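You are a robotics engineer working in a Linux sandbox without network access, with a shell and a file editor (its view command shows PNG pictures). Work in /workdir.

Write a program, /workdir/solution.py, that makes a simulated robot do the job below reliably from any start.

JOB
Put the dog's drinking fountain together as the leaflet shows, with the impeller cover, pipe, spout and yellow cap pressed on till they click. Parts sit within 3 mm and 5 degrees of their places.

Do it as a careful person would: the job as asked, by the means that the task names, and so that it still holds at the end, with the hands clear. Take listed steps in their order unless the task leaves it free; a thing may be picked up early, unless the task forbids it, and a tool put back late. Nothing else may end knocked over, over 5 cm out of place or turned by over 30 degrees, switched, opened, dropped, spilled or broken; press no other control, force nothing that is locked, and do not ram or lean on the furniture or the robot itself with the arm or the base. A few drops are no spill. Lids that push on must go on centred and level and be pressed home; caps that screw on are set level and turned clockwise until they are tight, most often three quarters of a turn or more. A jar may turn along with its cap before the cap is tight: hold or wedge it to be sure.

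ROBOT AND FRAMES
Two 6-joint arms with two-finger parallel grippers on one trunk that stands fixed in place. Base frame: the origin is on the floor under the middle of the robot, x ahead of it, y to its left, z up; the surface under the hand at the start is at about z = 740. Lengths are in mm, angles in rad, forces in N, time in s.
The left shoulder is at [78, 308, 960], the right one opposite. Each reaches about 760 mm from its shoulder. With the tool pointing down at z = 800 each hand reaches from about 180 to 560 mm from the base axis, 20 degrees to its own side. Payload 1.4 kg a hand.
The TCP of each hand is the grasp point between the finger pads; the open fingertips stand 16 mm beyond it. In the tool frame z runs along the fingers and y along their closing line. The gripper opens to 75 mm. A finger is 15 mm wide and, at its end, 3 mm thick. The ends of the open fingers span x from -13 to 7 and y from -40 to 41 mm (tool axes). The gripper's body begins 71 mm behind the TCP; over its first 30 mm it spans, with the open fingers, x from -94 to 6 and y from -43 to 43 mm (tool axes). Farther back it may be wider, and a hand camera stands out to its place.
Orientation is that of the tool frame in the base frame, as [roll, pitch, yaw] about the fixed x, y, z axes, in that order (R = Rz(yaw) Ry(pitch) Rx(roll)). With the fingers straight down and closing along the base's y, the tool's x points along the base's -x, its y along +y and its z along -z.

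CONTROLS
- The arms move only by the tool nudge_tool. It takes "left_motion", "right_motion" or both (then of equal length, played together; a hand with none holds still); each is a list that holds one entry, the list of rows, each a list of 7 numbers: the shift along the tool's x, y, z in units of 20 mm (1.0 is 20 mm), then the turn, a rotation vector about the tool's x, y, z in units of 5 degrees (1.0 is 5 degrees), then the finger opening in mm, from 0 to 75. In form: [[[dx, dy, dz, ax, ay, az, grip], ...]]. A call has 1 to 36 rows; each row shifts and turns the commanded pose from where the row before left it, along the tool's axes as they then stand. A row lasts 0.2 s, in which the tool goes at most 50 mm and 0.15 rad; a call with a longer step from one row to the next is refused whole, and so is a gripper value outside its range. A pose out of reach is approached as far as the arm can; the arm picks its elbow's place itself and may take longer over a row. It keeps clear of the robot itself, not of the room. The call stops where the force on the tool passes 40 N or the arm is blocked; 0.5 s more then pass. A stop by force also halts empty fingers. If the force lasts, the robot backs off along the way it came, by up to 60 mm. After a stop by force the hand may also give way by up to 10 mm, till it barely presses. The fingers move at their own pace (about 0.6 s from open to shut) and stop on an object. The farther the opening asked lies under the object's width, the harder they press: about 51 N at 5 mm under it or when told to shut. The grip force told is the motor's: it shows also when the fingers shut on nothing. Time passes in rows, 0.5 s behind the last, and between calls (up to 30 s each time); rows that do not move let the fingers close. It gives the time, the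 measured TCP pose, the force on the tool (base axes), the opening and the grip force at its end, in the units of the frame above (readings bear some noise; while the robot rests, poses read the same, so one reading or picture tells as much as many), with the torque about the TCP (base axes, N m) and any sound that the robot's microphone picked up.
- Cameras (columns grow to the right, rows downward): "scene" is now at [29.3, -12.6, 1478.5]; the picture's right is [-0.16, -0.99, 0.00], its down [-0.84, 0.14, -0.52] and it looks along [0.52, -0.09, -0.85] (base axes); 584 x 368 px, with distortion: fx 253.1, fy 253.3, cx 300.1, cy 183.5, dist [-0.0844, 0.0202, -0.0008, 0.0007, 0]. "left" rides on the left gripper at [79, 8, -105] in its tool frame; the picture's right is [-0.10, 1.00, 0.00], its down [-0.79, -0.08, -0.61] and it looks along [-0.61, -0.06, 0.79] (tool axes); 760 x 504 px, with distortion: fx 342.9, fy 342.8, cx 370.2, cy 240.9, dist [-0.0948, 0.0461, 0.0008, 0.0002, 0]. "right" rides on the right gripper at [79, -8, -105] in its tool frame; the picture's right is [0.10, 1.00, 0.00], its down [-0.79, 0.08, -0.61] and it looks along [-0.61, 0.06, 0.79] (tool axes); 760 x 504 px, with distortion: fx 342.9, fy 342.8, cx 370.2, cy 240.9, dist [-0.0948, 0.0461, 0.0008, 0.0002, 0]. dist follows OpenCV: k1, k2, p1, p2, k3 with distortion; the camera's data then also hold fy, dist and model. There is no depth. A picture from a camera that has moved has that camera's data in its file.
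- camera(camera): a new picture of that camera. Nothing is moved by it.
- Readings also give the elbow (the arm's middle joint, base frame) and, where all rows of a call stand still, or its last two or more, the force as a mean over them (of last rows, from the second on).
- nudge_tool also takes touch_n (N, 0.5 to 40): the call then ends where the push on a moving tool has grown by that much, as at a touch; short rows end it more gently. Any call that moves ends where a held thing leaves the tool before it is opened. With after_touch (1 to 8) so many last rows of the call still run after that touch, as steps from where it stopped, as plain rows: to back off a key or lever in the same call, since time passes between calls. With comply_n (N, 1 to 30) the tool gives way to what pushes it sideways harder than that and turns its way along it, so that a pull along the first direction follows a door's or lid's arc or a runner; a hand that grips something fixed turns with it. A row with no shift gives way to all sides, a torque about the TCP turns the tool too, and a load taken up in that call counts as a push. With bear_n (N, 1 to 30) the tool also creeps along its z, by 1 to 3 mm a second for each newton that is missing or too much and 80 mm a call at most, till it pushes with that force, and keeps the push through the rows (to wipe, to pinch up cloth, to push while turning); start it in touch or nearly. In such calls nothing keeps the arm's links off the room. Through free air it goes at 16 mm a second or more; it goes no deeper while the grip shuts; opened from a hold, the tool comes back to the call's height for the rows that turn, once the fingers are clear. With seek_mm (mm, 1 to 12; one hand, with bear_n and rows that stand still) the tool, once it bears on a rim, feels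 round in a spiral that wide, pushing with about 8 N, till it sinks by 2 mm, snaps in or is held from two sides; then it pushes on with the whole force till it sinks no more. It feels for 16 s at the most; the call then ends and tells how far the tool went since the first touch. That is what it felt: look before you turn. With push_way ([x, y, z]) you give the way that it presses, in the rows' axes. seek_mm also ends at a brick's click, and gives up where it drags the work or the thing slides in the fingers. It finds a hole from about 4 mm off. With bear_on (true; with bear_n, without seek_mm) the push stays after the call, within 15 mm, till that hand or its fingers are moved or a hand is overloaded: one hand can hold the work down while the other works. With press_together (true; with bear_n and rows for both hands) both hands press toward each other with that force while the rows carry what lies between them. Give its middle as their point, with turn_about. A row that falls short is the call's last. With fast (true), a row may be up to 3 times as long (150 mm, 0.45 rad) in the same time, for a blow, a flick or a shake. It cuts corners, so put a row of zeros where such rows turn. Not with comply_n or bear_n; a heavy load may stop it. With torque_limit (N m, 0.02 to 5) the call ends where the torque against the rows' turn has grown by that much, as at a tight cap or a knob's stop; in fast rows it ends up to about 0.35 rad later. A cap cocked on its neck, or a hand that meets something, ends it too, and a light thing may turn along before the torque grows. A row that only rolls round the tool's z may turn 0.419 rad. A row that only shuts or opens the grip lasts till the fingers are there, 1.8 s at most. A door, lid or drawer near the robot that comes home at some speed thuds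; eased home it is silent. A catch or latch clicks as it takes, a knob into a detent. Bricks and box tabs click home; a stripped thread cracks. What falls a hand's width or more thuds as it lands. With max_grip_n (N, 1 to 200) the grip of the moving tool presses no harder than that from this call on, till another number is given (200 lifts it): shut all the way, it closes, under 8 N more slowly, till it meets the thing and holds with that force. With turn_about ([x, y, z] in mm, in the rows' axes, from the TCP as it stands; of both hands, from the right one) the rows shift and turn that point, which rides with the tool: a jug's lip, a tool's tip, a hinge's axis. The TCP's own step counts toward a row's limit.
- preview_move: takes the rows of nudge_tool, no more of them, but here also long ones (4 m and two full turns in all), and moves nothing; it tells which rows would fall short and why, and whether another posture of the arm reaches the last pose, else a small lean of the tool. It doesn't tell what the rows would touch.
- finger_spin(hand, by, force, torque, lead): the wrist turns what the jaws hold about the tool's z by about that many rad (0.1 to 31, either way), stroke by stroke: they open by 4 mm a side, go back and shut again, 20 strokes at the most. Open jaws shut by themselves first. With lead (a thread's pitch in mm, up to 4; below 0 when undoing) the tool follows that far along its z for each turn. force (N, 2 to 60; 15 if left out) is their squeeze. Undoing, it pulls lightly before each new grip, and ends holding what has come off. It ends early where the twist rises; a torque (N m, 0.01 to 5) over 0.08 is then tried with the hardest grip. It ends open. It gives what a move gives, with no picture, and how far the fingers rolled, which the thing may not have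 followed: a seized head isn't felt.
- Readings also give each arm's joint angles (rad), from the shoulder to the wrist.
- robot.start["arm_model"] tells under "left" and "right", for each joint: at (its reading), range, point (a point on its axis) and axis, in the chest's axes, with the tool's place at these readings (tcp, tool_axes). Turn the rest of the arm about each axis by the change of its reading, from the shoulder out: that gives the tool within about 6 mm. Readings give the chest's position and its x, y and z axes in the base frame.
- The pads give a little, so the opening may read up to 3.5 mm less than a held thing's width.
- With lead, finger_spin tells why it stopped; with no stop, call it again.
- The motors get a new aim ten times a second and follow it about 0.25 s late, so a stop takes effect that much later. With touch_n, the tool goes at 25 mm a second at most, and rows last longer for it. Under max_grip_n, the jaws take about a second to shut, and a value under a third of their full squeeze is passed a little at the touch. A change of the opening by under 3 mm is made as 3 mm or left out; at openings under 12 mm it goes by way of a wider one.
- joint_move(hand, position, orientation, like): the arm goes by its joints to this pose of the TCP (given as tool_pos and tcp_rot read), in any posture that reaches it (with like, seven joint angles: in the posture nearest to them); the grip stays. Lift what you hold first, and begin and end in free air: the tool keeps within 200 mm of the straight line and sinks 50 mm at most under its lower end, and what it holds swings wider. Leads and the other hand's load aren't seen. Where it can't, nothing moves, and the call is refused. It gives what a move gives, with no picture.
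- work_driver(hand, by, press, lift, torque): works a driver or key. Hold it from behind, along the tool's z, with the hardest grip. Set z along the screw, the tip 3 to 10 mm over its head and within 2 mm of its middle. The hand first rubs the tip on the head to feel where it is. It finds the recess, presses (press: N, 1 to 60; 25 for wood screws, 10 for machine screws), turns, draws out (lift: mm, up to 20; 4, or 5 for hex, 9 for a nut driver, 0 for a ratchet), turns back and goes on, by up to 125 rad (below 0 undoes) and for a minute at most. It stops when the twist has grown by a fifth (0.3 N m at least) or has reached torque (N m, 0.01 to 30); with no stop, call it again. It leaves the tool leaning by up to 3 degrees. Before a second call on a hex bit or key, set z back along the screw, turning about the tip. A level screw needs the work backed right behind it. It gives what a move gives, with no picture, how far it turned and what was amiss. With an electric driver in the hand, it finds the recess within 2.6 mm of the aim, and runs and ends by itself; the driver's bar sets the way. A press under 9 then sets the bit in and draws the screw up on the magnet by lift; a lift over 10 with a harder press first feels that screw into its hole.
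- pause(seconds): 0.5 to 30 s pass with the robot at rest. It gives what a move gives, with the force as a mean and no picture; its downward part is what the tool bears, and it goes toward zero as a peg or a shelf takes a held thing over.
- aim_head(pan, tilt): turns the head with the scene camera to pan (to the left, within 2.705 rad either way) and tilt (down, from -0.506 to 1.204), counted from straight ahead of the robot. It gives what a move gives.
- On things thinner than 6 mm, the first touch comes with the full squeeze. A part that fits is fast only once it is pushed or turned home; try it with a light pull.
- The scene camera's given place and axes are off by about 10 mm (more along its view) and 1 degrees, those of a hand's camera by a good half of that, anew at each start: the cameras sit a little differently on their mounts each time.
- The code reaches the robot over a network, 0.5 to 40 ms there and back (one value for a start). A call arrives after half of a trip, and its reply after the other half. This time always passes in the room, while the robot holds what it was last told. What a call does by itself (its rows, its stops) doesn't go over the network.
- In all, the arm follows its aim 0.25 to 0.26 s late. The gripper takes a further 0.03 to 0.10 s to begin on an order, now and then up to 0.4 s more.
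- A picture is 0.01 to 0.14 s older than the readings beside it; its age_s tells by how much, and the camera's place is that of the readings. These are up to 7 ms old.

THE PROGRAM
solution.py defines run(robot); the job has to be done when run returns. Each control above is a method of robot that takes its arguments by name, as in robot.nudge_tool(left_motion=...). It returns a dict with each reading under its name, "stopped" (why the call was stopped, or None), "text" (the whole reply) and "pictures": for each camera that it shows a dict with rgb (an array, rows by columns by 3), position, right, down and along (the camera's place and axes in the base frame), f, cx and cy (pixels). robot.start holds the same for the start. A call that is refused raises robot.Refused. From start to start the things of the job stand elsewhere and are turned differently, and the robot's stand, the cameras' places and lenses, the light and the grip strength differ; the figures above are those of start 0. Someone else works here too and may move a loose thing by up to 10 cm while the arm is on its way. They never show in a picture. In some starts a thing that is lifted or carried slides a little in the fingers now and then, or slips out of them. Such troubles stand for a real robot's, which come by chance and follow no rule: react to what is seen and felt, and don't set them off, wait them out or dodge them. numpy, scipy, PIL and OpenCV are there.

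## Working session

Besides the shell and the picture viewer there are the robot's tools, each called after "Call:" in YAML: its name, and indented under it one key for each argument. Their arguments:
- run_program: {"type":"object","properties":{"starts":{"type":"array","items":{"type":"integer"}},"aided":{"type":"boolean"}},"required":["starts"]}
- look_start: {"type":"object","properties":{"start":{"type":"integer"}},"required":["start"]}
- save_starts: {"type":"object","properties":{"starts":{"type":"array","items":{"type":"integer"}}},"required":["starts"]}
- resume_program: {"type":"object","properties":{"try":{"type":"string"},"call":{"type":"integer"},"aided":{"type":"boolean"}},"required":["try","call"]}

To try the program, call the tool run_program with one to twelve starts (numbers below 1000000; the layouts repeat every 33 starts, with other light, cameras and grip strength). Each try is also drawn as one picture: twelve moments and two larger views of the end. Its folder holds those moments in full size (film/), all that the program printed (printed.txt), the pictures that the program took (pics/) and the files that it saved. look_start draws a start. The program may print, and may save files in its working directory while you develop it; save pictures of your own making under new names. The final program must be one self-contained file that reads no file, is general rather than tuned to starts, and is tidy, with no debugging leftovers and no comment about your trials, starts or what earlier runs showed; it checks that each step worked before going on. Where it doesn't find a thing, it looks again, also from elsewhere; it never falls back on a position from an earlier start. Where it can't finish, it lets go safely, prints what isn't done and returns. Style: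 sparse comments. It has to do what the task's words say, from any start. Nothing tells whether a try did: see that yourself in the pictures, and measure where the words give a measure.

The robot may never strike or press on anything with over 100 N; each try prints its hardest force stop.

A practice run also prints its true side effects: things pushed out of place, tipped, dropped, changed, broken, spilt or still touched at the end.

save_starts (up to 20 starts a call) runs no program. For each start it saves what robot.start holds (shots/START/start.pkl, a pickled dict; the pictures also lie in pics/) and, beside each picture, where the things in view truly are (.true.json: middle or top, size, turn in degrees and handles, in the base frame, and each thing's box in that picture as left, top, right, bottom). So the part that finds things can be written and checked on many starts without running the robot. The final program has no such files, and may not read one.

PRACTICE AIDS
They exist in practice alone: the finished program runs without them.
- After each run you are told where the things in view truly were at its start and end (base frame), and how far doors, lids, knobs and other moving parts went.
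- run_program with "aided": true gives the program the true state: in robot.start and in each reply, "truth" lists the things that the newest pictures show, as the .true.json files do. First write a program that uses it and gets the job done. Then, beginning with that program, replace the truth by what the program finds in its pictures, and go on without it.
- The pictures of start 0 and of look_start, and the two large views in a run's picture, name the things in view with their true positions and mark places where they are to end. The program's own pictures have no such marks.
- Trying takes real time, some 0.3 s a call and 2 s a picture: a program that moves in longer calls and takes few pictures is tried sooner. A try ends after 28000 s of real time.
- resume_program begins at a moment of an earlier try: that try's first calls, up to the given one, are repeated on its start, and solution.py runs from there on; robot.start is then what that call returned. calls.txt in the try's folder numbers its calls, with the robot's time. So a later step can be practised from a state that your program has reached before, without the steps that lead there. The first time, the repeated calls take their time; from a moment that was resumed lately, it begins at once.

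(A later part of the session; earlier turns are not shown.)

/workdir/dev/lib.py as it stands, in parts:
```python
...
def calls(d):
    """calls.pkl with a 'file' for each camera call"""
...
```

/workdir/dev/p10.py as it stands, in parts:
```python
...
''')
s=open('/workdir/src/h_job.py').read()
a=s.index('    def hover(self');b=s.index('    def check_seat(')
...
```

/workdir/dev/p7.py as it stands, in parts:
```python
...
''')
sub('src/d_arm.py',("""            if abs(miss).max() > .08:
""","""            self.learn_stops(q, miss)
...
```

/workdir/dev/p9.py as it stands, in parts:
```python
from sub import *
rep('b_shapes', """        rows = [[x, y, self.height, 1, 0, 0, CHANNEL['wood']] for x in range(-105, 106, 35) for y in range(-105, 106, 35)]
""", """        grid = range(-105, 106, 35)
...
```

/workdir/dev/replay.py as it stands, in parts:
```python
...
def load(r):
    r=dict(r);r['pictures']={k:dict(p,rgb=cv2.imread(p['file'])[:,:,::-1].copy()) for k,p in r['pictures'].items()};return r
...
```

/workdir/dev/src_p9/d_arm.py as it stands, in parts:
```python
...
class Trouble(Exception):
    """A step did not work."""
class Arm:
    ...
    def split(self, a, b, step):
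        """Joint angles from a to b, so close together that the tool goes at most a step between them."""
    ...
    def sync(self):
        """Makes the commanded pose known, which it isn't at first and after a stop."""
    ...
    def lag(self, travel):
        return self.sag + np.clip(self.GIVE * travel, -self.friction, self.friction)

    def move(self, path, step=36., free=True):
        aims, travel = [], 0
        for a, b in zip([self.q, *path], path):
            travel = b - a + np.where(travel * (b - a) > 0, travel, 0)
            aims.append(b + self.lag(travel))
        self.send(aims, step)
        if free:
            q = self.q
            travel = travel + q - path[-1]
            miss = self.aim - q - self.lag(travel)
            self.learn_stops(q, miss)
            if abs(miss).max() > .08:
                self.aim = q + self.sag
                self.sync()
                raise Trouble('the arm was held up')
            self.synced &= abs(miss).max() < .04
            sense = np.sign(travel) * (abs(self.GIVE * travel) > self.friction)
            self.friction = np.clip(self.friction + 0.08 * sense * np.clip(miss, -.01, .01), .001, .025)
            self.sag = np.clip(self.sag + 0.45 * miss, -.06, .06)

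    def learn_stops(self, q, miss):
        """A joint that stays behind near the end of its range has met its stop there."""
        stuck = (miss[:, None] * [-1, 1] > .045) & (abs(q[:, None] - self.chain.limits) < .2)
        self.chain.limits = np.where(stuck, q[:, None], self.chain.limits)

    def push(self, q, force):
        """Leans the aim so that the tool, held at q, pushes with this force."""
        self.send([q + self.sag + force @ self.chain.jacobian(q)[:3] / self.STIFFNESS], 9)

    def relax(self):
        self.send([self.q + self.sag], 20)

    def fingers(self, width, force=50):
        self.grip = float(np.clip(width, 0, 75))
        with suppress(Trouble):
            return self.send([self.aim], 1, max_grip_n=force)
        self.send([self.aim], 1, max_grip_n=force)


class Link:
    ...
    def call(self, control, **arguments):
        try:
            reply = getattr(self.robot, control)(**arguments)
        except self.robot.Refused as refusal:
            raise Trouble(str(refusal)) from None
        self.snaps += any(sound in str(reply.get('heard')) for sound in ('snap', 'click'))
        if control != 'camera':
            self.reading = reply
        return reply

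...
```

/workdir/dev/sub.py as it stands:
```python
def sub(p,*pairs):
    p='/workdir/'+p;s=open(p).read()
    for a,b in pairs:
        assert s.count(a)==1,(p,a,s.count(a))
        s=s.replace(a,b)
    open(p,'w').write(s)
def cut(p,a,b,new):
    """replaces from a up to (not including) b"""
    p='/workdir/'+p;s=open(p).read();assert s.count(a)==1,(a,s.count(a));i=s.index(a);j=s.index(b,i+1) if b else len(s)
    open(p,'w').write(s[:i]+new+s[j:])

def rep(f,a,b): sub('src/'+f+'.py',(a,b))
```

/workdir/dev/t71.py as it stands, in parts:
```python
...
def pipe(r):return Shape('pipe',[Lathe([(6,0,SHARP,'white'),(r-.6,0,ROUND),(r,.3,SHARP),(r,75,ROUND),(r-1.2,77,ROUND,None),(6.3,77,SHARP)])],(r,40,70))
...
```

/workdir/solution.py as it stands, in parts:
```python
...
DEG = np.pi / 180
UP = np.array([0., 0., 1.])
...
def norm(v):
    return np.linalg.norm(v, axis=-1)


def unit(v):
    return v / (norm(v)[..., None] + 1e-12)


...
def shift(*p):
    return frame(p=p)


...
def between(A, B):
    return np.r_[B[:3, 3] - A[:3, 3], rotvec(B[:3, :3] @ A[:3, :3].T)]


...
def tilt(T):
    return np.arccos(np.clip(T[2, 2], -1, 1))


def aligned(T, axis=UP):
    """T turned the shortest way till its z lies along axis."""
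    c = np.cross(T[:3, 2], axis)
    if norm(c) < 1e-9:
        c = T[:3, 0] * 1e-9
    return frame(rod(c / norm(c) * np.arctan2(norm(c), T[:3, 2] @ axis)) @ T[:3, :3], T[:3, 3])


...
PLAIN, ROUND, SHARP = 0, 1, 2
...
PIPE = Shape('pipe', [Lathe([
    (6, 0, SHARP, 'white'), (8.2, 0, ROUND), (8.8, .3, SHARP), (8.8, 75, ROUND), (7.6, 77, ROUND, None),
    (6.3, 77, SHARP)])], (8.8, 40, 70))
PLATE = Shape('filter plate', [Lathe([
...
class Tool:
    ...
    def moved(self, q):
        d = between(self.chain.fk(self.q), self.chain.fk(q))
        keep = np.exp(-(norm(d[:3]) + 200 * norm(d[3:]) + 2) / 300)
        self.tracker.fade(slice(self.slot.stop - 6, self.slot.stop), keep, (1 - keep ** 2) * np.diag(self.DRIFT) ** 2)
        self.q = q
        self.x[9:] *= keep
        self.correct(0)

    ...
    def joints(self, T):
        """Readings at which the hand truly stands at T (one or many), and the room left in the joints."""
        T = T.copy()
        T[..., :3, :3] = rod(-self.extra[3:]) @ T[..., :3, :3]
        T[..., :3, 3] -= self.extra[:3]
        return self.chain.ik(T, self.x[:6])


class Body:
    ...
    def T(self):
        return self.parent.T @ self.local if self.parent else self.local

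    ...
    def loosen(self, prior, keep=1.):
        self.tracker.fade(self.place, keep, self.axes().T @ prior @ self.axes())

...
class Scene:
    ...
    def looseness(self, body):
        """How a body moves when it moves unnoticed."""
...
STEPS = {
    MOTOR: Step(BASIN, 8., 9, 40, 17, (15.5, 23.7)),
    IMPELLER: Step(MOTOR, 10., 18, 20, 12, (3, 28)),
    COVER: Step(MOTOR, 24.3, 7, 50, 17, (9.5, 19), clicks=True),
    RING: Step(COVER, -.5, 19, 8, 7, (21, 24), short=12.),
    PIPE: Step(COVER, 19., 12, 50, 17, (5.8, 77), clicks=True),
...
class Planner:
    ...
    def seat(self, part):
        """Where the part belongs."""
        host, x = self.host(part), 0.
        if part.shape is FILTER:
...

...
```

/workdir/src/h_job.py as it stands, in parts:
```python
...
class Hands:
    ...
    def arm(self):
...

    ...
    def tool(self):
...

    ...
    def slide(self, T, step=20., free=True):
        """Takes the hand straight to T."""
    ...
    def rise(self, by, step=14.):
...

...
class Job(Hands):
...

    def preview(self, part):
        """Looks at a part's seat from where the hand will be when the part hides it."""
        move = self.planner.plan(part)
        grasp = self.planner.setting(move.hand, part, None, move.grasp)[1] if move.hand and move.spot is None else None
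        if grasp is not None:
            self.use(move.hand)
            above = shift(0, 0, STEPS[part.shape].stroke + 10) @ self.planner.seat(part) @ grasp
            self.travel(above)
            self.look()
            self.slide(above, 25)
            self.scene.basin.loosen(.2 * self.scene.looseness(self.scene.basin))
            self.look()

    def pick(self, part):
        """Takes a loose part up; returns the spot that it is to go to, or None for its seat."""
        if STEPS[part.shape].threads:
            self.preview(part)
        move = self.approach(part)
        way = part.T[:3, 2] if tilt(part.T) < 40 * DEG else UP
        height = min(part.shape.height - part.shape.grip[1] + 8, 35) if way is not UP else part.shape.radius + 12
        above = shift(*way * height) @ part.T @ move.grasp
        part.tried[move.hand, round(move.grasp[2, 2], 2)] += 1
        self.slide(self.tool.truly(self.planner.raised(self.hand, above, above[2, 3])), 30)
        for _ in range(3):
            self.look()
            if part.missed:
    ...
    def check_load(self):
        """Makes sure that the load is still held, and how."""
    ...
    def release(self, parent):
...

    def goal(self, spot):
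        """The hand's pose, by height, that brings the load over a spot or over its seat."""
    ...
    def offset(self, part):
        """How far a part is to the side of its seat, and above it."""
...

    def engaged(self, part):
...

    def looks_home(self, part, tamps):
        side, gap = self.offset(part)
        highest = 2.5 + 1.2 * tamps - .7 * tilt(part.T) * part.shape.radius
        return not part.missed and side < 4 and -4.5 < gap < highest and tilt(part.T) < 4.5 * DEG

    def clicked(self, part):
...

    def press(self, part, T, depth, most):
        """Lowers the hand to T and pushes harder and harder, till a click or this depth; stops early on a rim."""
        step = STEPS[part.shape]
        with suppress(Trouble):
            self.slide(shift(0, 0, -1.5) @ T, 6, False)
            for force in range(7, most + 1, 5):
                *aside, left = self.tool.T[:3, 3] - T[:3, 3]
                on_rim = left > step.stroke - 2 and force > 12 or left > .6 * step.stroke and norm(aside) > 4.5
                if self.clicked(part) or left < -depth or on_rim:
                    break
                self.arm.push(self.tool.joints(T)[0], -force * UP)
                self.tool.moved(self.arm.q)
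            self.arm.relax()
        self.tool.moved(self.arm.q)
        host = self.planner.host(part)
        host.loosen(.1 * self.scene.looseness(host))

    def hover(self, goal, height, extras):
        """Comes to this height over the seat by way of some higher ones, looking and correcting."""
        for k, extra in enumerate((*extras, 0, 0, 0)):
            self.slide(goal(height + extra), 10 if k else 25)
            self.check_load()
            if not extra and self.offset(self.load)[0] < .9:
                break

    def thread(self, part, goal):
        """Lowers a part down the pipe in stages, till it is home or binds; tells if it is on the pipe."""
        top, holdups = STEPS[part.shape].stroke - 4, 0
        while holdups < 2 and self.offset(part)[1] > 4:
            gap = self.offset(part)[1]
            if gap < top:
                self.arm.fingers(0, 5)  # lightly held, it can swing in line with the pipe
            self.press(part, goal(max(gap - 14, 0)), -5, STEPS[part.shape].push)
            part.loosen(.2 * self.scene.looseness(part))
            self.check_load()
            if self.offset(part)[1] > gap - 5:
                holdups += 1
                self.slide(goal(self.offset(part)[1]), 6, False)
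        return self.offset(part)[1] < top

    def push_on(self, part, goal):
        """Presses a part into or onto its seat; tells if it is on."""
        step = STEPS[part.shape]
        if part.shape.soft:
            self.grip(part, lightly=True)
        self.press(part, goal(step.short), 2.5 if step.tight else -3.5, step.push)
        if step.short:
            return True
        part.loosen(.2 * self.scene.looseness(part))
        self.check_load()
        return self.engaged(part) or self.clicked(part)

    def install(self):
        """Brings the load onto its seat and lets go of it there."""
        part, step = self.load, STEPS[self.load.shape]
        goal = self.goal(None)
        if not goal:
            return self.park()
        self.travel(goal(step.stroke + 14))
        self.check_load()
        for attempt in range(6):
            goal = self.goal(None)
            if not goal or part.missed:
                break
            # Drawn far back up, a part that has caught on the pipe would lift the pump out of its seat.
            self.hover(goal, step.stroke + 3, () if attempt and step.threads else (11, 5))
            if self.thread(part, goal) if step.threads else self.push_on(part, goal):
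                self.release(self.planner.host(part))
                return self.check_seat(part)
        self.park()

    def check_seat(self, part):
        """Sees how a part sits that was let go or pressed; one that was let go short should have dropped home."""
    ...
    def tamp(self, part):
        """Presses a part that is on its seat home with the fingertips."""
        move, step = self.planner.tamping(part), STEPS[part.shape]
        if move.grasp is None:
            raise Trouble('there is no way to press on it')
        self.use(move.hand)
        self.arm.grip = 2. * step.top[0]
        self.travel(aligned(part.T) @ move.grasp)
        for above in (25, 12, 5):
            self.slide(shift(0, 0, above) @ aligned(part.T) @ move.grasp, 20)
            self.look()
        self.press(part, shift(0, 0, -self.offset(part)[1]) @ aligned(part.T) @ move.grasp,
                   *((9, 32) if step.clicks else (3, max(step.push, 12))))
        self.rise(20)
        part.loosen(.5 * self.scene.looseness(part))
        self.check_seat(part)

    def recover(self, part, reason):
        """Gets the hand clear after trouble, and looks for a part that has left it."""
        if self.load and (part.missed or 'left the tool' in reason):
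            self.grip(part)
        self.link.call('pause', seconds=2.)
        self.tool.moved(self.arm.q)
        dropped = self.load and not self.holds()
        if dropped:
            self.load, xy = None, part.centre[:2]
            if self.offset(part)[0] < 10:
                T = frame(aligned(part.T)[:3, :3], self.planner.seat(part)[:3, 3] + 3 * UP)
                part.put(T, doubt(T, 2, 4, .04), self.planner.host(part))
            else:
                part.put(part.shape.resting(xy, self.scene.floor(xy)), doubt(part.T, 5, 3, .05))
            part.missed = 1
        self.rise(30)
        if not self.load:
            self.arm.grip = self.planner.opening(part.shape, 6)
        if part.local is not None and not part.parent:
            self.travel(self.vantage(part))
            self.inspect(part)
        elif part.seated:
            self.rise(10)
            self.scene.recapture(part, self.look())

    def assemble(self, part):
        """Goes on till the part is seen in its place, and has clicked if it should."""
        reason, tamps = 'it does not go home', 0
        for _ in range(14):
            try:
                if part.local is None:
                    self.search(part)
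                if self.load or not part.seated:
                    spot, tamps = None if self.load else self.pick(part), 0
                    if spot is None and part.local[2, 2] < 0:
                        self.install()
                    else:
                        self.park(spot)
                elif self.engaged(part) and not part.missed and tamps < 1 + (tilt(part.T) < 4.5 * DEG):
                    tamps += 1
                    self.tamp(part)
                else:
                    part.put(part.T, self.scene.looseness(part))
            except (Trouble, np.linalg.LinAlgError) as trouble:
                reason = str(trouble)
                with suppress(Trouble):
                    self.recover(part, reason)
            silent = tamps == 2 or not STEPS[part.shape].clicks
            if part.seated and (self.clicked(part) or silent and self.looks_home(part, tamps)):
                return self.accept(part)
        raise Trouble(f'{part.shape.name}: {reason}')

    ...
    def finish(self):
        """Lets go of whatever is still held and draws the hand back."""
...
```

```bash
cd /workdir && cat dev/z_debug.py && cat dev/ring.sh && cat dev/sm.py
```

```text
# ================================================================ DEV ONLY
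import pickle as _pk, time as _tm, traceback as _tb, sys as _sys, os as _os
cv2.setNumThreads(1)
np.set_printoptions(suppress=True, precision=1, linewidth=220)
_LOG = []; _OUT = [None]; _JOB = [None]
_N = {'fountain basin': BASIN, 'pump motor': MOTOR, 'pump impeller': IMPELLER, 'impeller cover': COVER, 'foam ring': RING, 'riser pipe': PIPE, 'filter plate': PLATE, 'carbon filter': FILTER, 'drinking dish': DISH, 'dome spout': SPOUT, 'spout cap': CAP}
def _say(*a):
    print(*a, file=_OUT[0], flush=True)
class _Rec:
    def __init__(s, robot):
        s.robot = robot; s.start = robot.start; s.Refused = robot.Refused; s.n = 0; s.truth = None
        _LOG.append(('start', {}, s.strip(robot.start)))
    def strip(s, r):
        r = dict(r); r['pictures'] = {k: {a: b for a, b in v.items() if a != 'rgb'} for k, v in (r.get('pictures') or {}).items()}; return r
    def __getattr__(s, name):
        def f(**kw):
            s.n += 1
            try: r = getattr(s.robot, name)(**kw)
            except s.Refused as e: _say('  REFUSED', e); raise
            j = _JOB[0]; e = s.strip(r)
            if j: e['_aim'] = {h: a.aim.copy() for h, a in j.arms.items()}; e['_sag'] = {h: a.sag.copy() for h, a in j.arms.items()}
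            _LOG.append((name, kw, e)); s.truth = r.get('truth')
            odd = {k: v for k, v in r.items() if k in ('stopped', 'heard') and v or 'out of reach' in k}
            if odd: _say('  #%d' % s.n, odd)
            return r
        return f
def _wrap(cls, name, after=None, before=None):
    f = getattr(cls, name)
    def g(self, *a, **k):
        if before: before(self, *a)
        r = f(self, *a, **k)
        if after: after(self, r, *a)
        return r
    setattr(cls, name, g)
def _now(): return '#%d t%.0f' % (_JOB[0].link.robot.n, _JOB[0].link.reading['time_s'])
def _true(body):
    th = _JOB[0].link.robot.truth
    th = th.get('things', []) if isinstance(th, dict) else th or []
    c = [t for t in th if _N.get(t['name']) is body.shape]
    return min(c, key=lambda t: norm(body.centre - t['centre'])) if c else None
def _desc(b):
    if b.local is None: return b.shape.name + ' none'
    t = _true(b)
    return '%s %s t%.1f s%.2f%s' % (b.shape.name.split()[-1], b.centre, tilt(b.T) / DEG, b.seen, ' MISS%d' % b.missed if b.missed else '') + (' true%s t%d' % (t['centre'] - b.centre, t['tilt']) if t else '')
_CUR = [None]; _ABS = []; _FIT = {}
_Z = {MOTOR: 22, IMPELLER: 32.5, COVER: 48, RING: 44, PIPE: 90, PLATE: 78, FILTER: 79, DISH: 99, SPOUT: 130, CAP: 144}
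def _trueoff(p):
    a, b = _true(p), _true(_JOB[0].scene.basin)
    return a and b and 'r%.0f z%.0f t%d' % (abs(norm(np.subtract(a['centre'], b['centre'])[:2]) - 52 * (p.shape is FILTER)), a['centre'][2] - 740 - _Z[p.shape], a['tilt'])
_wrap(Body, 'absorb', lambda s, r, fit, *a: _FIT.__setitem__(s, '%.0f/%.0f' % (100 * fit.support, 100 * fit.colour)))
_wrap(Body, 'absorb', lambda s, r, fit, *a: _ABS.append('%s%.0f%s' % (s.shape.name.split()[-1][:3], 100 * fit.score, '!%d' % r if r > 16 else '')))
def _looked(s, v):
    _LOG[-1][2]['_state'] = dict(hand=s.hand, cam=v.T, tool=s.tool.T, width=v.width, white=s.scene.white[s.hand], bodies=[(b.shape.name, b.T, b.size, 'held' if b is s.load else 'seated' if b.parent else 'loose', b.missed) for b in s.scene.bodies()])
    p = _CUR[0]; o = _desc(p) if p is not None else ''
    if p is not None and p.local is not None and p.parent is not None and norm(p.centre[:2] - s.scene.basin.T[:2, 3]) < 70:
        h = s.planner.host(p); o += ' seat%s' % between(s.planner.seat(p), p.T)[:3]
        a, b = _true(p), _true(h)
        if a and b: o += ' relerr%s' % (np.array(a['centre']) - b['centre'] - p.centre + h.centre)
    _say('  look', _now(), 'w%.1f' % s.arm.width, o, '|', ' '.join(_ABS), *['-' + b.shape.name.split()[-1][:3] for b in s.scene.bodies() if b.missed]); _ABS.clear()
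_wrap(Hands, 'look', _looked, lambda s: _ABS.clear())
_wrap(Job, 'assemble', None, lambda s, p: (_CUR.__setitem__(0, p), _say('==', p.shape.name, _now())))
_wrap(Hands, 'survey', lambda s, r: _say('survey', _now(), 'cpu %.0f' % _tm.process_time(), '; '.join(_desc(b) for b in [s.scene.basin] + s.scene.parts), [t.x[:6] / DEG for t in s.scene.tools.values()]))
_wrap(Planner, 'plan', lambda s, m, p: _say(' plan', m.hand, 'cost %.1f' % m.cost, m.hand and 'lean %.0f' % np.degrees(np.arccos(-m.grasp[2, 2])), 'seat' if m.spot is None else m.spot[:3, 3]))
_wrap(Scene, 'find', lambda s, r, p, *a: _CUR[0] is not None and _say(' find', _desc(p)))
_wrap(Scene, 'recapture', lambda s, r, p, *a: _say(' recapture', _desc(p)))
_wrap(Scene, 'settle', lambda s, r, p, *a: _say(' settle', _desc(p)))
def _state(s):
    T = s.tool.truly(s.arm.q); p = s.load
    return '%s F%s' % (_now(), s.arm.read('ft_force')) + (' w%.1f off%s tilt%.1f' % (s.arm.width, between(s.planner.seat(p), T @ p.local)[:3], tilt(T @ p.local) / DEG) if p is not None and norm(p.centre[:2] - s.scene.basin.T[:2, 3]) < 70 else '')
_wrap(Hands, 'slide', lambda s, r, T, step=0, free=True: free or _say('  slid', _state(s), 'miss', between(T, s.tool.T)[:3]))
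_wrap(Arm, 'push', lambda s, r, q, f: _say('  push', f, _state(_JOB[0])))
_wrap(Arm, 'relax', lambda s, r: _say('  relax', _state(_JOB[0])))
_wrap(Trouble, '__init__', lambda s, r, *a: _say(' TROUBLE', *a, _JOB[0] and _now()))
_wrap(Arm, 'learn_stops', lambda s, r, q, m: abs(m).max() > .045 and _say(' STOPS', _now(), 100 * m, 100 * s.chain.limits[3]))
_wrap(Hands, 'tour', None, lambda s: _say(' tour', _now()))
_wrap(Job, 'tamp', None, lambda s, p: _say(' TAMP', _now()))
_wrap(Job, 'park', None, lambda s, *a: _say(' park', _now(), *[x[:3, 3] for x in a if x is not None]))
_wrap(Job, 'take', lambda s, r, p: _say(' took', _now(), 'w%.1f' % s.arm.width))
_wrap(Job, 'release', None, lambda s, p: _say(' release', _now()))
_wrap(Body, 'tie', None, lambda p, *a: _say(' OK', _now(), _desc(p), between(_JOB[0].planner.seat(p), p.T)[:3], _FIT.get(p), 'TRUE', _trueoff(p)))
_wrap(Scene, 'follow_basin', lambda s, r, v: _say(' BASIN', _desc(s.basin)))
_init = Job.__init__
def _init2(s, robot): _init(s, robot); _JOB[0] = s
Job.__init__ = _init2
_run = run
def run(robot):
    _OUT[0] = open(_os.environ.get('DEVLOG', 'log.txt'), 'w')
    try: _run(_Rec(robot))
    except Exception as e:
        _say(_tb.format_exc()); print('ERR', repr(e)[:100], _CUR[0] and _CUR[0].shape.name)
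    finally:
        if 'DEVLOG' not in _os.environ: _pk.dump(_LOG, open('calls.pkl', 'wb'))
        _say('end cpu %.0f' % _tm.process_time(), _JOB[0] and _now())
for d in runs/$1_*; do echo ${d: -3} snaps $(grep -o snap $d/log.txt | wc -l) $(cat $d/printed.txt | head -3) $(awk '/== foam ring/{f=1} /== pipe/{f=0} f' $d/log.txt | grep -E "slid|relax|recapture|push" | sed -E 's/#[0-9]+ t[0-9]+//; s/ring \[[^]]*\]//; s/F\[[^]]*\]//; s/s0\.[0-9]+ true\[[^]]*\]//; s/tilt[0-9.]+//; s/miss.*//; s/push \[[^]]*\]/push/' | head -4 | tr -s ' ' ); done
# sm.py 016 : one summary per start
import sys,glob,re
for pre in sys.argv[1:]:
  for d in sorted(glob.glob(f'/workdir/runs/{pre}*')):
    o=[];f=0;lean=''
    for l in open(d+'/log.txt'):
        w=l.split()
        if not w:continue
        if l.startswith('=='):o.append('| '+w[-3][-4:]);f=0;lean=''
        elif w[0]=='plan' and w[1]!='None':lean=w[1][0]+w[5]
        elif w[0]=='took':o.append(lean)
        elif w[0]=='push':f=int(re.search(r'-(\d+)\.\]',l).group(1))
        elif w[0]=='OK':
            t=l.split('TRUE')[1].split();bad=len(t)==3 and(int(t[0][1:])>2 or abs(int(t[1][1:]))>1 or int(t[2][1:])>2)
            o.append('%dN s%s'%(f,re.search(r' s0\.(\d\d)',l).group(1))+(' BAD '+' '.join(t)+' '+w[1] if bad else ''))
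        elif w[0]=='TROUBLE':o.append('!'+' '.join(w[1:-1])[-34:])
        elif w[0] in('TAMP','park','BASIN'):o.append(w[0]+w[1]*(w[0]!='BASIN'))
        elif w[0]=='tour':o.append('tour')
        elif w[0]=='REFUSED' or 'Error' in l:o.append(l.strip()[:90])
        elif w[0]=='end':o.append('END cpu'+w[2]+w[3])
    s=' '.join(o);print(d.split('/')[-1],s if len(s)<900 else s[:750]+' ... '+s[-100:])
```

```bash
cd /workdir && cat runs/02[6-9]_*/log.txt runs/030_*/log.txt | grep -o "'heard': .*" | sort | uniq -c | sort -rn | head -20
python3 - <<'E'
import pickle,glob,collections
for d in sorted(glob.glob('/workdir/runs/02[6-9]_*')+glob.glob('/workdir/runs/030_*')):
    try:L=pickle.load(open(d+'/calls.pkl','rb'))
    except Exception as e: continue
    st=[e['_state'] for _,_,e in L if '_state' in e]
    m=[(b[0],b[4]) for b in st[-1]['bodies'] if b[4]]
    mx=collections.Counter()
    for s in st:
        for b in s['bodies']:
            if b[3]=='seated': mx[b[0]]=max(mx[b[0]],b[4])
    print(d[-7:],'end',m,'max',{k:v for k,v in mx.items() if v>1})
E
```

```text
     45 'heard': 'snap'}
      1 'heard': 'thud'}Traceback (most recent call last):
  File "<stdin>", line 6, in <module>
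IndexError: list index out of range
```

```bash
cd /workdir && cat src/a_geo.py && cat src/c_vision.py
```

```text
"""Puts the dog's drinking fountain together."""
from collections import Counter
from contextlib import suppress
from functools import lru_cache
from itertools import islice

import cv2
import numpy as np
from scipy import ndimage
from scipy.linalg import block_diag
from scipy.spatial.transform import Rotation

HANDS = ('left', 'right')
DEG = np.pi / 180
UP = np.array([0., 0., 1.])
DOWN = np.diag([-1., 1., -1.])


# ---------------------------------------------------------------- frames

def rod(v):
    return cv2.Rodrigues(np.asarray(v, float))[0]


def rotvec(R):
    return Rotation.from_matrix(R).as_rotvec()


def norm(v):
    return np.linalg.norm(v, axis=-1)


def unit(v):
    return v / (norm(v)[..., None] + 1e-12)


def skew(v):
    return np.cross(np.eye(3), v)


def frame(R=np.eye(3), p=(0, 0, 0)):
    T = np.eye(4)
    T[:3, :3], T[:3, 3] = R, p
    return T


def shift(*p):
    return frame(p=p)


def turn(axis, angle):
    return frame(rod(np.eye(3)[axis] * angle))


def inv(T):
    return frame(T[:3, :3].T, -T[:3, :3].T @ T[:3, 3])


def app(T, X):
    return X @ T[:3, :3].T + T[:3, 3]


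def nudged(T, x):
    """T shifted by x[:3] and turned about its own origin by x[3:], in the outer axes."""
    return frame(rod(x[3:]) @ T[:3, :3], T[:3, 3] + x[:3])


def between(A, B):
    return np.r_[B[:3, 3] - A[:3, 3], rotvec(B[:3, :3] @ A[:3, :3].T)]


def lever(d):
    """Carries a small motion over to a point that lies d away."""
    A = np.eye(6)
    A[:3, 3:] = -skew(d)
    return A


def tilt(T):
    return np.arccos(np.clip(T[2, 2], -1, 1))


def aligned(T, axis=UP):
    """T turned the shortest way till its z lies along axis."""
    c = np.cross(T[:3, 2], axis)
    if norm(c) < 1e-9:
        c = T[:3, 0] * 1e-9
    return frame(rod(c / norm(c) * np.arctan2(norm(c), T[:3, 2] @ axis)) @ T[:3, :3], T[:3, 3])


def pointing(p, heading, lean):
    """Tool pose with the fingers down, leaning forward along the heading."""
    return shift(*p) @ turn(2, heading) @ turn(1, -lean) @ frame(DOWN)


class Chain:
    """Kinematics of one arm: a yaw joint, three pitch joints and a two-joint wrist."""
    JOINTS = [0, 1, 3, 4, 5, 6]

    def __init__(self, start, hand):
        m = start['arm_model'][hand]
        self.limits = np.array(m['range'])[self.JOINTS]
        self.axes = np.array(m['axis'])[self.JOINTS]
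        self.points = np.array(m['point'])[self.JOINTS] + start['chest position']
        self.home = frame(Rotation.from_matrix(np.array(m['tool_axes']).T).as_matrix(),
                          np.add(m['tcp'], start['chest position']))
        self.home, self.axes, self.points = self.links(-np.array(m['at'])[self.JOINTS])
        self.axes, self.home[:3, :3] = np.rint(self.axes), np.rint(self.home[:3, :3])
        self.points[1:, 1] = self.points[0, 1]
        self.points[4] = self.points[5] = self.points[5, 0], self.points[0, 1], self.points[5, 2]
        self.base = self.points[0, :2]

    def links(self, q):
        T, axes, points = np.eye(4), [], []
        for a, p, angle in zip(self.axes, self.points, q):
            axes.append(T[:3, :3] @ a)
            points.append(app(T, p))
            R = rod(unit(a) * angle)
            T = T @ frame(R, p - R @ p)
        return T @ self.home, np.array(axes), np.array(points)

    def fk(self, q):
        return self.links(q)[0]

    def jacobian(self, q):
        T, axes, points = self.links(q)
        return np.vstack([np.cross(axes, T[:3, 3] - points).T, axes.T])

    def ik(self, T, offsets=0.):
        """Joint angles for one pose or a stack of them, and the room (rad) to the nearest limit."""
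        P, side = self.points, self.axes[0, 2]
        R = T[..., :3, :3]
        w = T[..., :3, 3] + R @ app(inv(self.home), P[5]) - [*self.base, P[1, 2]]
        yaw = np.arctan2(w[..., 1], w[..., 0])
        ahead = np.cos(yaw)[..., None] * R[..., 0, :] + np.sin(yaw)[..., None] * R[..., 1, :]
        across = np.cos(yaw) * R[..., 1, 2] - np.sin(yaw) * R[..., 0, 2]
        pitch = np.arctan2(ahead[..., 2], R[..., 2, 2]) % (2 * np.pi)
        pin = np.cos(pitch)[..., None] * ahead - np.sin(pitch)[..., None] * R[..., 2, :]
        upper, fore, palm = (complex(*(P[j] - P[i])[[2, 0]]) for i, j in ((1, 2), (2, 3), (3, 5)))
        goal = w[..., 2] + 1j * (np.hypot(w[..., 0], w[..., 1]) - P[1, 0] + P[0, 0]) - palm * np.exp(1j * pitch)
        c = (abs(goal) ** 2 - abs(upper) ** 2 - abs(fore) ** 2) / (2 * abs(upper * fore))
        bend = np.arccos(np.clip(c, -1, 1))
        elbow = bend - np.angle(fore / upper)
        shoulder = np.angle(goal / (upper + fore * np.exp(1j * elbow)))
        q = np.stack([side * yaw, shoulder, elbow, pitch - shoulder - elbow, np.arccos(np.clip(side * across, -1, 1)),
                      np.arctan2(-side * pin[..., 1], pin[..., 0])], -1) - offsets
        room = np.minimum(q - self.limits[:, 0], self.limits[:, 1] - q).min(-1)
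        return q, np.min([room, np.where(c < 1, bend / 2, 1 - c) - 0.15, (self.body_gap(T) - 6) / 200], 0)

    def body_gap(self, T):
        """How far the gripper and its camera stay from the shelf that the arms stand on, and from the arm's foot."""
        palm, camera = (T[..., :3, :3] @ p + T[..., :3, 3] - self.points[1] for p in ([-35, 0, -53], [86, 0, -121]))
        shelf = [np.hypot((p[..., 0] - 61).clip(0), p[..., 2] + 126) - r for p, r in ((palm, 92), (camera, 42))]
        return np.min([*shelf, norm(camera + [20, 0, 6]) - 79], 0)


# ---------------------------------------------------------------- vision

class View:
    """One picture, with maps of its edges by direction and of its colours."""

    def __init__(self, picture, white=None):
        self.rgb = picture['rgb']
        self.focal = np.array([picture['f'], picture['fy']])
        self.centre = np.array([picture['cx'], picture['cy']])
        self.dist = [float(k) for k in picture['dist']]
        self.T = frame(Rotation.from_matrix(np.c_[picture['right'], picture['down'], picture['along']]).as_matrix(),
                       picture['position'])
        self.size = np.array(self.rgb.shape[1::-1])
        self.open = np.ones(self.rgb.shape[:2], np.uint8)
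        self.image = cv2.GaussianBlur(self.rgb.astype(np.float32), (0, 0), .7)
        self.maps = np.zeros((WAYS + len(COLOURS), *self.open.shape), np.uint8)
        self.map_edges()
        if white is not None:
            self.map_colours(white)

    def map_edges(self):
        smooth = cv2.GaussianBlur(self.image, (0, 0), .7)
        gx, gy = cv2.Sobel(smooth, -1, 1, 0, scale=1 / 8), cv2.Sobel(smooth, -1, 0, 1, scale=1 / 8)
        xx, xy, yy = (cv2.transform(a * b, np.ones((1, 3))) for a, b in ((gx, gx), (gx, gy), (gy, gy)))
        self.faint = 1.5 + 2 * np.sqrt(np.percentile((xx + yy)[::4, ::4], 30))
        for k in range(WAYS):
            c, s = np.float32([np.cos(k * np.pi / WAYS), np.sin(k * np.pi / WAYS)])
            across = c * c * xx + 2 * c * s * xy + s * s * yy
            strength = np.maximum(across - 2 * (xx + yy - across), 0) / (xx + yy + np.float32(self.faint ** 2))
            self.maps[k] = 255 * cv2.GaussianBlur(strength, (0, 0), 1.)

    def tones(self, white):
        logs = np.log(cv2.GaussianBlur(self.image, (0, 0), 1.) / np.float32(white) + np.float32(.04))
        return cv2.transform(logs, np.array([[1, -1, 0], [0, -1, 1], [1 / 3, 1 / 3, 1 / 3]]))

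    def map_colours(self, white):
        tones = self.tones(white)
        for name, (mean, spread) in COLOURS.items():
            off = cv2.transform(tones, np.c_[np.eye(3), -np.array(mean)] / np.array(spread)[:, None])
            self.maps[CHANNEL[name]] = 255 / (1 + cv2.transform(off * off, np.ones((1, 3)) / 5) ** 3)

    def project(self, X):
        Y = (X - self.T[:3, 3].astype(X.dtype)) @ self.T[:3, :3].astype(X.dtype)
        z = np.maximum(Y[..., 2], 1)
        x, y = Y[..., 0] / z, Y[..., 1] / z
        k1, k2, p1, p2, _ = self.dist
        r = np.minimum(x * x + y * y, 3)
        g = 1 + r * (k1 + k2 * r) + 2 * (p1 * y + p2 * x)
        return np.stack([x * g + p2 * r, y * g + p1 * r], -1) * self.focal.astype(X.dtype) + self.centre.astype(X.dtype)

    def cover(self, blocks, margin):
        """Marks what these convex blocks hide."""
        for block in blocks.reshape(len(blocks), -1, 3):
            a, b = np.triu_indices(len(block), 1)
            X = np.linspace(block[a], block[b], 7).reshape(-1, 3)
            X = X[app(inv(self.T), X)[:, 2] > 12]
            if len(X):
                hull = cv2.convexHull(np.rint(self.project(X)).astype(np.int32))
                cv2.fillConvexPoly(self.open, hull, 0)
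                cv2.polylines(self.open, [hull], True, 0, 2 * margin)

    def index(self, u):
        """Flat index of each pixel, and whether it lies in the picture."""
        x, y = (np.clip(u[..., i] + .5, 1, self.size[i] - 2).astype(np.int32) for i in (0, 1))
        return y * int(self.size[0]) + x, (x > 1) & (y > 1) & (x < self.size[0] - 2) & (y < self.size[1] - 2)

    def shows(self, X):
        i, inside = self.index(self.project(X))
        return inside & (self.open.ravel()[i] > 0)

    def faces(self, centre, reach):
        """Whether some of this ball may lie in the picture."""
        Y = app(inv(self.T), centre)
        return Y[2] > 0 and (abs(Y[:2]) < .6 * self.size / self.focal * Y[2] + 1.4 * reach).all()

    def peaks(self, u, n, reach):
        """Offsets along the normals n at which edges cross them, and how clear each is (0 to 1)."""
        offsets = np.arange(-reach - 1, reach + 1.1, .5)
        line = u[:, None] + offsets[:, None] * n[:, None]
        left, middle, right = (cv2.remap(self.image, (line + a * n[:, None, ::-1] * [1, -1]).astype(np.float32), None,
                                         cv2.INTER_CUBIC, borderMode=cv2.BORDER_REPLICATE) for a in (-1.2, 0, 1.2))
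        profile = (left + middle + right) / 3
        g = norm(profile[:, 2:] - profile[:, :-2])
        before, g, after = g[:, :-2], g[:, 1:-1], g[:, 2:]
        where = offsets[2:-2] + .25 * np.clip((before - after) / np.minimum(before - 2 * g + after, -1e-6), -1, 1)
        clear = g * g / (g * g + self.faint ** 2 + 2 * norm(left - right)[:, 2:-2] ** 2 / 2.4 ** 2)
        return where, clear * ((g > before) & (g >= after)) * (.4 + .6 * g / (g.max(1, keepdims=True) + 1e-6))


class Outline:
    """What a view would show of a shape in a pose: edge points with their normals, and coloured points."""

    def __init__(self, view, shape, T, others=(), in_front=None, pixels=4.):
        self.view, self.T = view, T
        eye = view.T[:3, 3]
        self.range = norm(app(T, shape.middle) - eye)
        F = shape.features(app(inv(T), eye), pixels * self.range / view.focal[0])
        X = app(T, F[:, :3])
        seen = view.shows(X)
        if in_front:
            seen |= in_front(X) & view.index(view.project(X))[1]
        for other in others:
            back = inv(other.T)
            ray, to = unit(X - eye), app(other.T, other.shape.middle) - eye
            near = seen & (norm(np.cross(ray, to)) < other.shape.reach)
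            if near.any():
                seen[near] = ~other.shape.hides(app(back, eye), app(back, X[near]), 1.5)
        self.edge = F[seen, 6] < 0
        self.count, self.total = self.edge.sum(), (F[:, 6] < 0).sum()
        self.share = self.count / max(self.total, 1)
        self.X = X[seen]
        self.u = view.project(self.X)
        self.slope = np.stack([view.project(self.X + .01 * e) - self.u for e in np.eye(3)], -1) / .01
        self.normal = unit(np.einsum('nij,nj->ni', self.slope, F[seen, 3:6] @ T[:3, :3].T))[:, ::-1] * [1, -1]
        way = np.rint(np.arctan2(self.normal[:, 1], self.normal[:, 0]) * WAYS / np.pi) % WAYS
        self.channel = np.where(self.edge, way, F[seen, 6]).astype(np.int32)
        self.motion = np.concatenate([self.slope, np.cross((self.X - T[:3, 3])[:, None], self.slope)], 2)
        self.weight = np.where(self.edge, 1 / max(self.count, 1), 1 / max(len(self.X) - self.count, 1))

    def match(self, u, keep=slice(None), masked=True):
        """How well the picture bears out the edges and the colours at these pixels (each 0 to 1)."""
        i, ok = self.view.index(u)
        if masked:
            ok &= self.view.open.ravel()[i] > 0
        value = self.view.maps.ravel()[i + self.channel[keep] * self.view.open.size] * ok
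        edge = self.edge[keep]
        return [value[..., k].sum(-1) / (255. * max(k.sum(), 1)) for k in (edge, ~edge)]

    def explore(self, prior, masked):
        """The small motion within the prior that matches best, by annealed sampling."""
        rng = np.random.default_rng(0)
        keep = rng.permutation(len(self.X))[:160]
        motion = self.motion[keep].reshape(-1, 6)
        spread, stiff = motion.T @ motion / len(motion), np.linalg.inv(prior)
        wide = np.sqrt(np.trace(spread @ prior))
        best, scatter = np.zeros((1, 6)), 1.7 * prior
        for n, pixels in ((int(np.clip(40 * wide ** 2, 300, 6000)), 2.), (900, 1.), (600, .5), (300, .5)):
            x = np.repeat(best, n // len(best), 0)
            x = np.vstack([best, x + rng.standard_normal(x.shape) @ np.linalg.cholesky(scatter).T])
            edges, colours = self.match(self.u[keep] + (x @ motion.T).reshape(len(x), -1, 2), keep, masked)
            score = edges + .4 * colours - .004 * ((x @ stiff) * x).sum(1)
            best = x[np.argsort(-score)[:n // 100 + 5]]
            scatter = np.linalg.inv(2 * stiff + spread / pixels ** 2)
        return best[0]


class Fit:
    """The pose of a shape that best explains one view, near a guess with a covariance."""

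    def __init__(self, view, shape, guess, prior, others=(), in_front=None, by_colour=.6):
        self.T, self.score, self.support, self.surprise = guess, 0., 0., 0.
        stiff = np.linalg.inv(prior)
        for blur in (None, 1.5, .8):
            line = Outline(view, shape, self.T, others, in_front)
            self.count, self.total, self.share = line.count, line.total, line.share
            if line.count < 10:
                return
            if blur is None:
                self.T = nudged(guess, line.explore(prior, in_front is None))
                continue
            n = line.normal[line.edge]
            where, clear = view.peaks(line.u[line.edge], n, 4)
            slope = np.einsum('ni,nij->nj', n, line.motion[line.edge])
            x, gone = np.zeros(6), between(guess, self.T)
            for sigma in np.linspace(blur, .6 * blur + .2, 4):
                weight = clear * np.exp(-.5 * ((where - (slope @ x)[:, None]) / sigma) ** 2)
                total = weight.sum(1)
                trust = total / (total + .2) * 4 / (1 + line.count / 50)
                self.information = slope.T @ (slope * trust[:, None])
                pull = slope.T @ (trust * (weight * where).sum(1) / (total + 1e-9))
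                x = np.linalg.solve(self.information + stiff, pull - stiff @ gone)
            self.T = nudged(self.T, x)
        self.moved = between(guess, self.T)
        self.surprise = self.moved @ stiff @ self.moved
        self.support = weight.max(1).mean()
        self.colour = line.match(line.u, masked=False)[1] if line.count < len(line.X) else .7
        self.score = self.support * (1 - by_colour + by_colour * self.colour)
        self.range, self.ray = line.range, unit(app(self.T, shape.middle) - view.T[:3, 3])
        self.pull = stiff @ self.moved
```

```bash
cd /workdir && ls runs | cut -c1-3 | sort | uniq -c | tail -12; cat runs/*/log.txt | grep -o "'heard': .*" | sort | uniq -c | sort -rn | head -20
python3 - <<'E'
import pickle,glob,collections
for d in sorted(glob.glob('/workdir/runs/02[1-9]_*')+glob.glob('/workdir/runs/030_*')):
    try:L=pickle.load(open(d+'/calls.pkl','rb'))
    except Exception as e: continue
    st=[e['_state'] for _,_,e in L if '_state' in e]
    if not st: continue
    m=[(b[0],b[4]) for b in st[-1]['bodies'] if b[4]]
    mx=collections.Counter()
    for s in st:
        for b in s['bodies']:
            if b[3]=='seated': mx[b[0]]=max(mx[b[0]],b[4])
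    mx={k:v for k,v in mx.items() if v>1}
    if m or mx: print(d.split('/')[-1],'end',m,'max',mx)
E
```

```text
      4 019
      8 020
     12 021
      1 022
     12 023
     12 024
     12 025
      1 026
      1 027
      1 028
      1 029
     12 030
    301 'heard': 'snap'}
      2 'heard': 'thud'}
      1 'heard': 'snap, snap'}
021_start148 end [] max {'impeller cover': 2}
021_start155 end [('basin', 1)] max {}
021_start156 end [('basin', 1)] max {}
023_start157 end [] max {'filter plate': 2}
024_start187 end [('basin', 1)] max {}
024_start188 end [('basin', 1)] max {}
025_start205 end [('pipe', 4)] max {'pipe': 31}
030_start212 end [] max {'pipe': 6}
030_start222 end [('basin', 1)] max {}
```

```bash
cd /workdir && cp -r src dev/src_p10 && cat > dev/p11.py <<'E'
from sub import *
cut('src/h_job.py','    def preview(self, part):','    def pick(self, part):','')
rep('h_job','''        if STEPS[part.shape].threads:
            self.preview(part)
''','')
cut('src/h_job.py','    def press(self, part, T, depth, most):','    def push_on(self','''    def press(self, part, T, depth, most):
        """Lowers the hand to T and pushes harder and harder, till a click or this depth; stops early on a rim.

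        Tells whether the part bore the whole force."""
        step, target, borne = STEPS[part.shape], T, 0
        with suppress(Trouble):
            self.slide(shift(0, 0, -1.5) @ T, 6, False)
            for force in (*range(7, most + 1, 5), None):
                *aside, left = self.tool.T[:3, 3] - T[:3, 3]
                on_rim = left > step.stroke - 2 and borne > 7 or left > .6 * step.stroke and norm(aside) > 4.5
                if not force or self.clicked(part) or left < -depth or on_rim:
                    break
                if not self.load:
                    target = shift(*-.5 * np.array(aside), 0) @ target
                self.arm.push(self.tool.joints(target)[0], -force * UP)
                self.tool.moved(self.arm.q)
                borne = force
            borne *= left >= -depth
            self.arm.relax()
        self.tool.moved(self.arm.q)
        host = self.planner.host(part)
        host.loosen(.1 * self.scene.looseness(host))
        return borne >= most

    def hover(self, goal, height, extras, along):
        """Comes to this height over the seat, and so far along the line of sight, looking and correcting on the way."""
        aside = along * unit((self.load.T - self.scene.cameras[self.hand].T)[:2, 3])
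        for k, extra in enumerate((*extras, 0, 0, 0)):
            self.slide(shift(*aside, 0) @ goal(height + extra), 10 if k else 25)
            self.check_load()
            if not extra and norm(between(self.planner.seat(self.load), self.load.T)[:2] - aside) < .9:
                break

    def thread(self, part, goal):
        """Lowers a part down the pipe in stages, till it is home or binds; tells if it is on the pipe."""
        top, holdups = STEPS[part.shape].stroke - 4, 0
        while holdups < 2 and self.offset(part)[1] > 4:
            gap = self.offset(part)[1]
            if gap < top:
                self.arm.fingers(0, 5)  # lightly held, it can swing in line with the pipe
            self.press(part, goal(max(gap - 14, 0)), -5, STEPS[part.shape].push)
            part.loosen(.2 * self.scene.looseness(part))
            self.check_load()
            if self.offset(part)[1] > gap - 5:
                holdups += 1
                with suppress(Trouble):
                    self.slide(goal(self.offset(part)[1]), 6, False)
        return self.offset(part)[1] < top

''')
rep('h_job','''        for attempt in range(6):
''','''        # One camera is least sure of distance, so further tries feel for the seat nearer and farther.
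        for attempt, along in enumerate((0, -1.8, 1.8, 0, -3.3, 3.3)):
''')
rep('h_job','else (11, 5))','else (11, 5), along)')
rep('h_job','''home with the fingertips."""''','''home with the fingertips; tells whether it bore the whole force."""''')
rep('h_job','''        self.press(part, shift(0, 0, -self.offset(part)[1]) @ aligned(part.T) @ move.grasp,
                   *((9, 32) if step.clicks else (3, max(step.push, 12))))
''','''        borne = self.press(part, shift(0, 0, -self.offset(part)[1]) @ aligned(part.T) @ move.grasp,
                           *((9, 32) if step.clicks else (3, max(step.push, 12))))
''')
rep('h_job','''        part.loosen(.5 * self.scene.looseness(part))
        self.check_seat(part)
''','''        part.loosen(.5 * self.scene.looseness(part))
        self.check_seat(part)
        return borne
''')
rep('h_job','''            part.missed = 1
        self.rise(30)
''','''            part.missed = 1
        elif self.load and STEPS[part.shape].threads and self.engaged(part):
            self.release(self.planner.host(part))
        self.rise(30)
''')
rep('h_job','''        reason, tamps = 'it does not go home', 0
        for _ in range(14):
''','''        reason, tamps, firm = 'it does not go home', 0, 0
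        for _ in range(18):
''')
rep('h_job','''spot, tamps = None if self.load else self.pick(part), 0
''','''spot, tamps, firm = None if self.load else self.pick(part), 0, 0
''')
rep('h_job','''tamps < 1 + (tilt(part.T) < 4.5 * DEG):
                    tamps += 1
                    self.tamp(part)
''','''tamps < (3 if tilt(part.T) < 4.5 * DEG else 1):
                    tamps += 1
                    firm += self.tamp(part)
''')
rep('h_job','''silent = tamps == 2 or''','''silent = firm >= 2 or''')
rep('h_job','''2.5 + 1.2 * tamps -''','''2.5 + 1.2 * min(tamps, 2) -''')
rep('h_job','''        with suppress(Trouble):
            self.finish()

''','''        with suppress(Trouble):
            self.finish()
        for part in self.scene.parts:
            if part.home and part.missed > 2:
                print(f'The {part.shape.name} was put on, but is no longer seen in its place.')

''')
rep('d_arm',"any(sound in str(reply.get('heard')) for sound in ('snap', 'click'))","sum(str(reply.get('heard')).count(sound) for sound in ('snap', 'click'))")
cut('src/d_arm.py','        if free:\n','    def learn_stops','''        if free:
            self.learn(travel + self.q - path[-1])

    def learn(self, travel):
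        """Takes in by how much a move through free air fell short."""
        q = self.q
        miss = self.aim - q - self.lag(travel)
        self.learn_stops(q, miss)
        if abs(miss).max() > (.08 if self.synced else .15):
            self.aim = q + self.sag
            self.sync()
            raise Trouble('the arm was held up')
        if self.synced:
            sense = np.sign(travel) * (abs(self.GIVE * travel) > self.friction)
            self.friction = np.clip(self.friction + .08 * sense * np.clip(miss, -.01, .01), .001, .025)
            self.sag = np.clip(self.sag + .45 * miss, -.06, .06)
            self.synced = abs(miss).max() < .04
        else:
            self.aim = self.aim - .8 * miss

''')
rep('b_shapes','''(8.2, 0, ROUND), (8.8, .3, SHARP), (8.8, 75, ROUND), (7.6, 77, ROUND, None),
    (6.3, 77, SHARP)])], (8.8, 40, 70))''','''(8.3, 0, ROUND), (8.9, .3, SHARP), (8.9, 75, ROUND), (7.7, 77, ROUND, None),
    (6.3, 77, SHARP)])], (8.9, 40, 70))''')
E
cd dev && python3 p11.py && cd .. && bash dev/build.sh && awk 'length>120' src/*.py; python3 -m pyflakes src/../solution.py 2>/dev/null | head; sed -n '/def press/,/return borne/p' src/h_job.py; cat dev/t65.py | head -40
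```

```text
2046 solution.py
    def press(self, part, T, depth, most):
        """Lowers the hand to T and pushes harder and harder, till a click or this depth; stops early on a rim.

        Tells whether the part bore the whole force."""
        step, target, borne = STEPS[part.shape], T, 0
        with suppress(Trouble):
            self.slide(shift(0, 0, -1.5) @ T, 6, False)
            for force in (*range(7, most + 1, 5), None):
                *aside, left = self.tool.T[:3, 3] - T[:3, 3]
                on_rim = left > step.stroke - 2 and borne > 7 or left > .6 * step.stroke and norm(aside) > 4.5
                if not force or self.clicked(part) or left < -depth or on_rim:
                    break
                if not self.load:
                    target = shift(*-.5 * np.array(aside), 0) @ target
                self.arm.push(self.tool.joints(target)[0], -force * UP)
                self.tool.moved(self.arm.q)
                borne = force
            borne *= left >= -depth
            self.arm.relax()
        self.tool.moved(self.arm.q)
        host = self.planner.host(part)
        host.loosen(.1 * self.scene.looseness(host))
        return borne >= most
import glob,re,sys,numpy as np,collections
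first=collections.defaultdict(list)
for d in sorted(sum((glob.glob(f'/workdir/runs/{p}*') for p in sys.argv[1:]),[])):
    part=None;ev=[]
    def flush():
        if part in('impeller cover','pipe','spout','yellow cap'):
            s=' '.join(ev)
            if 'TAMP' in s or s.count('rel')>1 or '*' not in s:print(d[-12:],part[-5:],s)
            else:first[part].append((re.findall(r'\* (\S+)',s)+['?'])[0])
    for l in open(d+'/log.txt'):
        w=l.split()
        if not w:continue
        if w[0]=='==':flush();part=' '.join(w[1:-2]);ev=[]
        elif w[0]=='TAMP':ev.append('TAMP')
        elif w[0]=='release':ev.append('rel')
        elif w[0]=='slid':ev.append('s')
        elif w[0]=='push':ev.append('%.0f'%float(re.search(r'F\[(.*?)\]',l).group(1).split()[2]))
        elif w[0]=='TROUBLE':ev.append('!')
        elif w[0].startswith('#') and ('snap' in l or 'click' in l):ev.append('*')
    flush()
for k,v in first.items():print(k,len(v),' '.join(sorted(v,key=lambda x:(len(x),x))))
```

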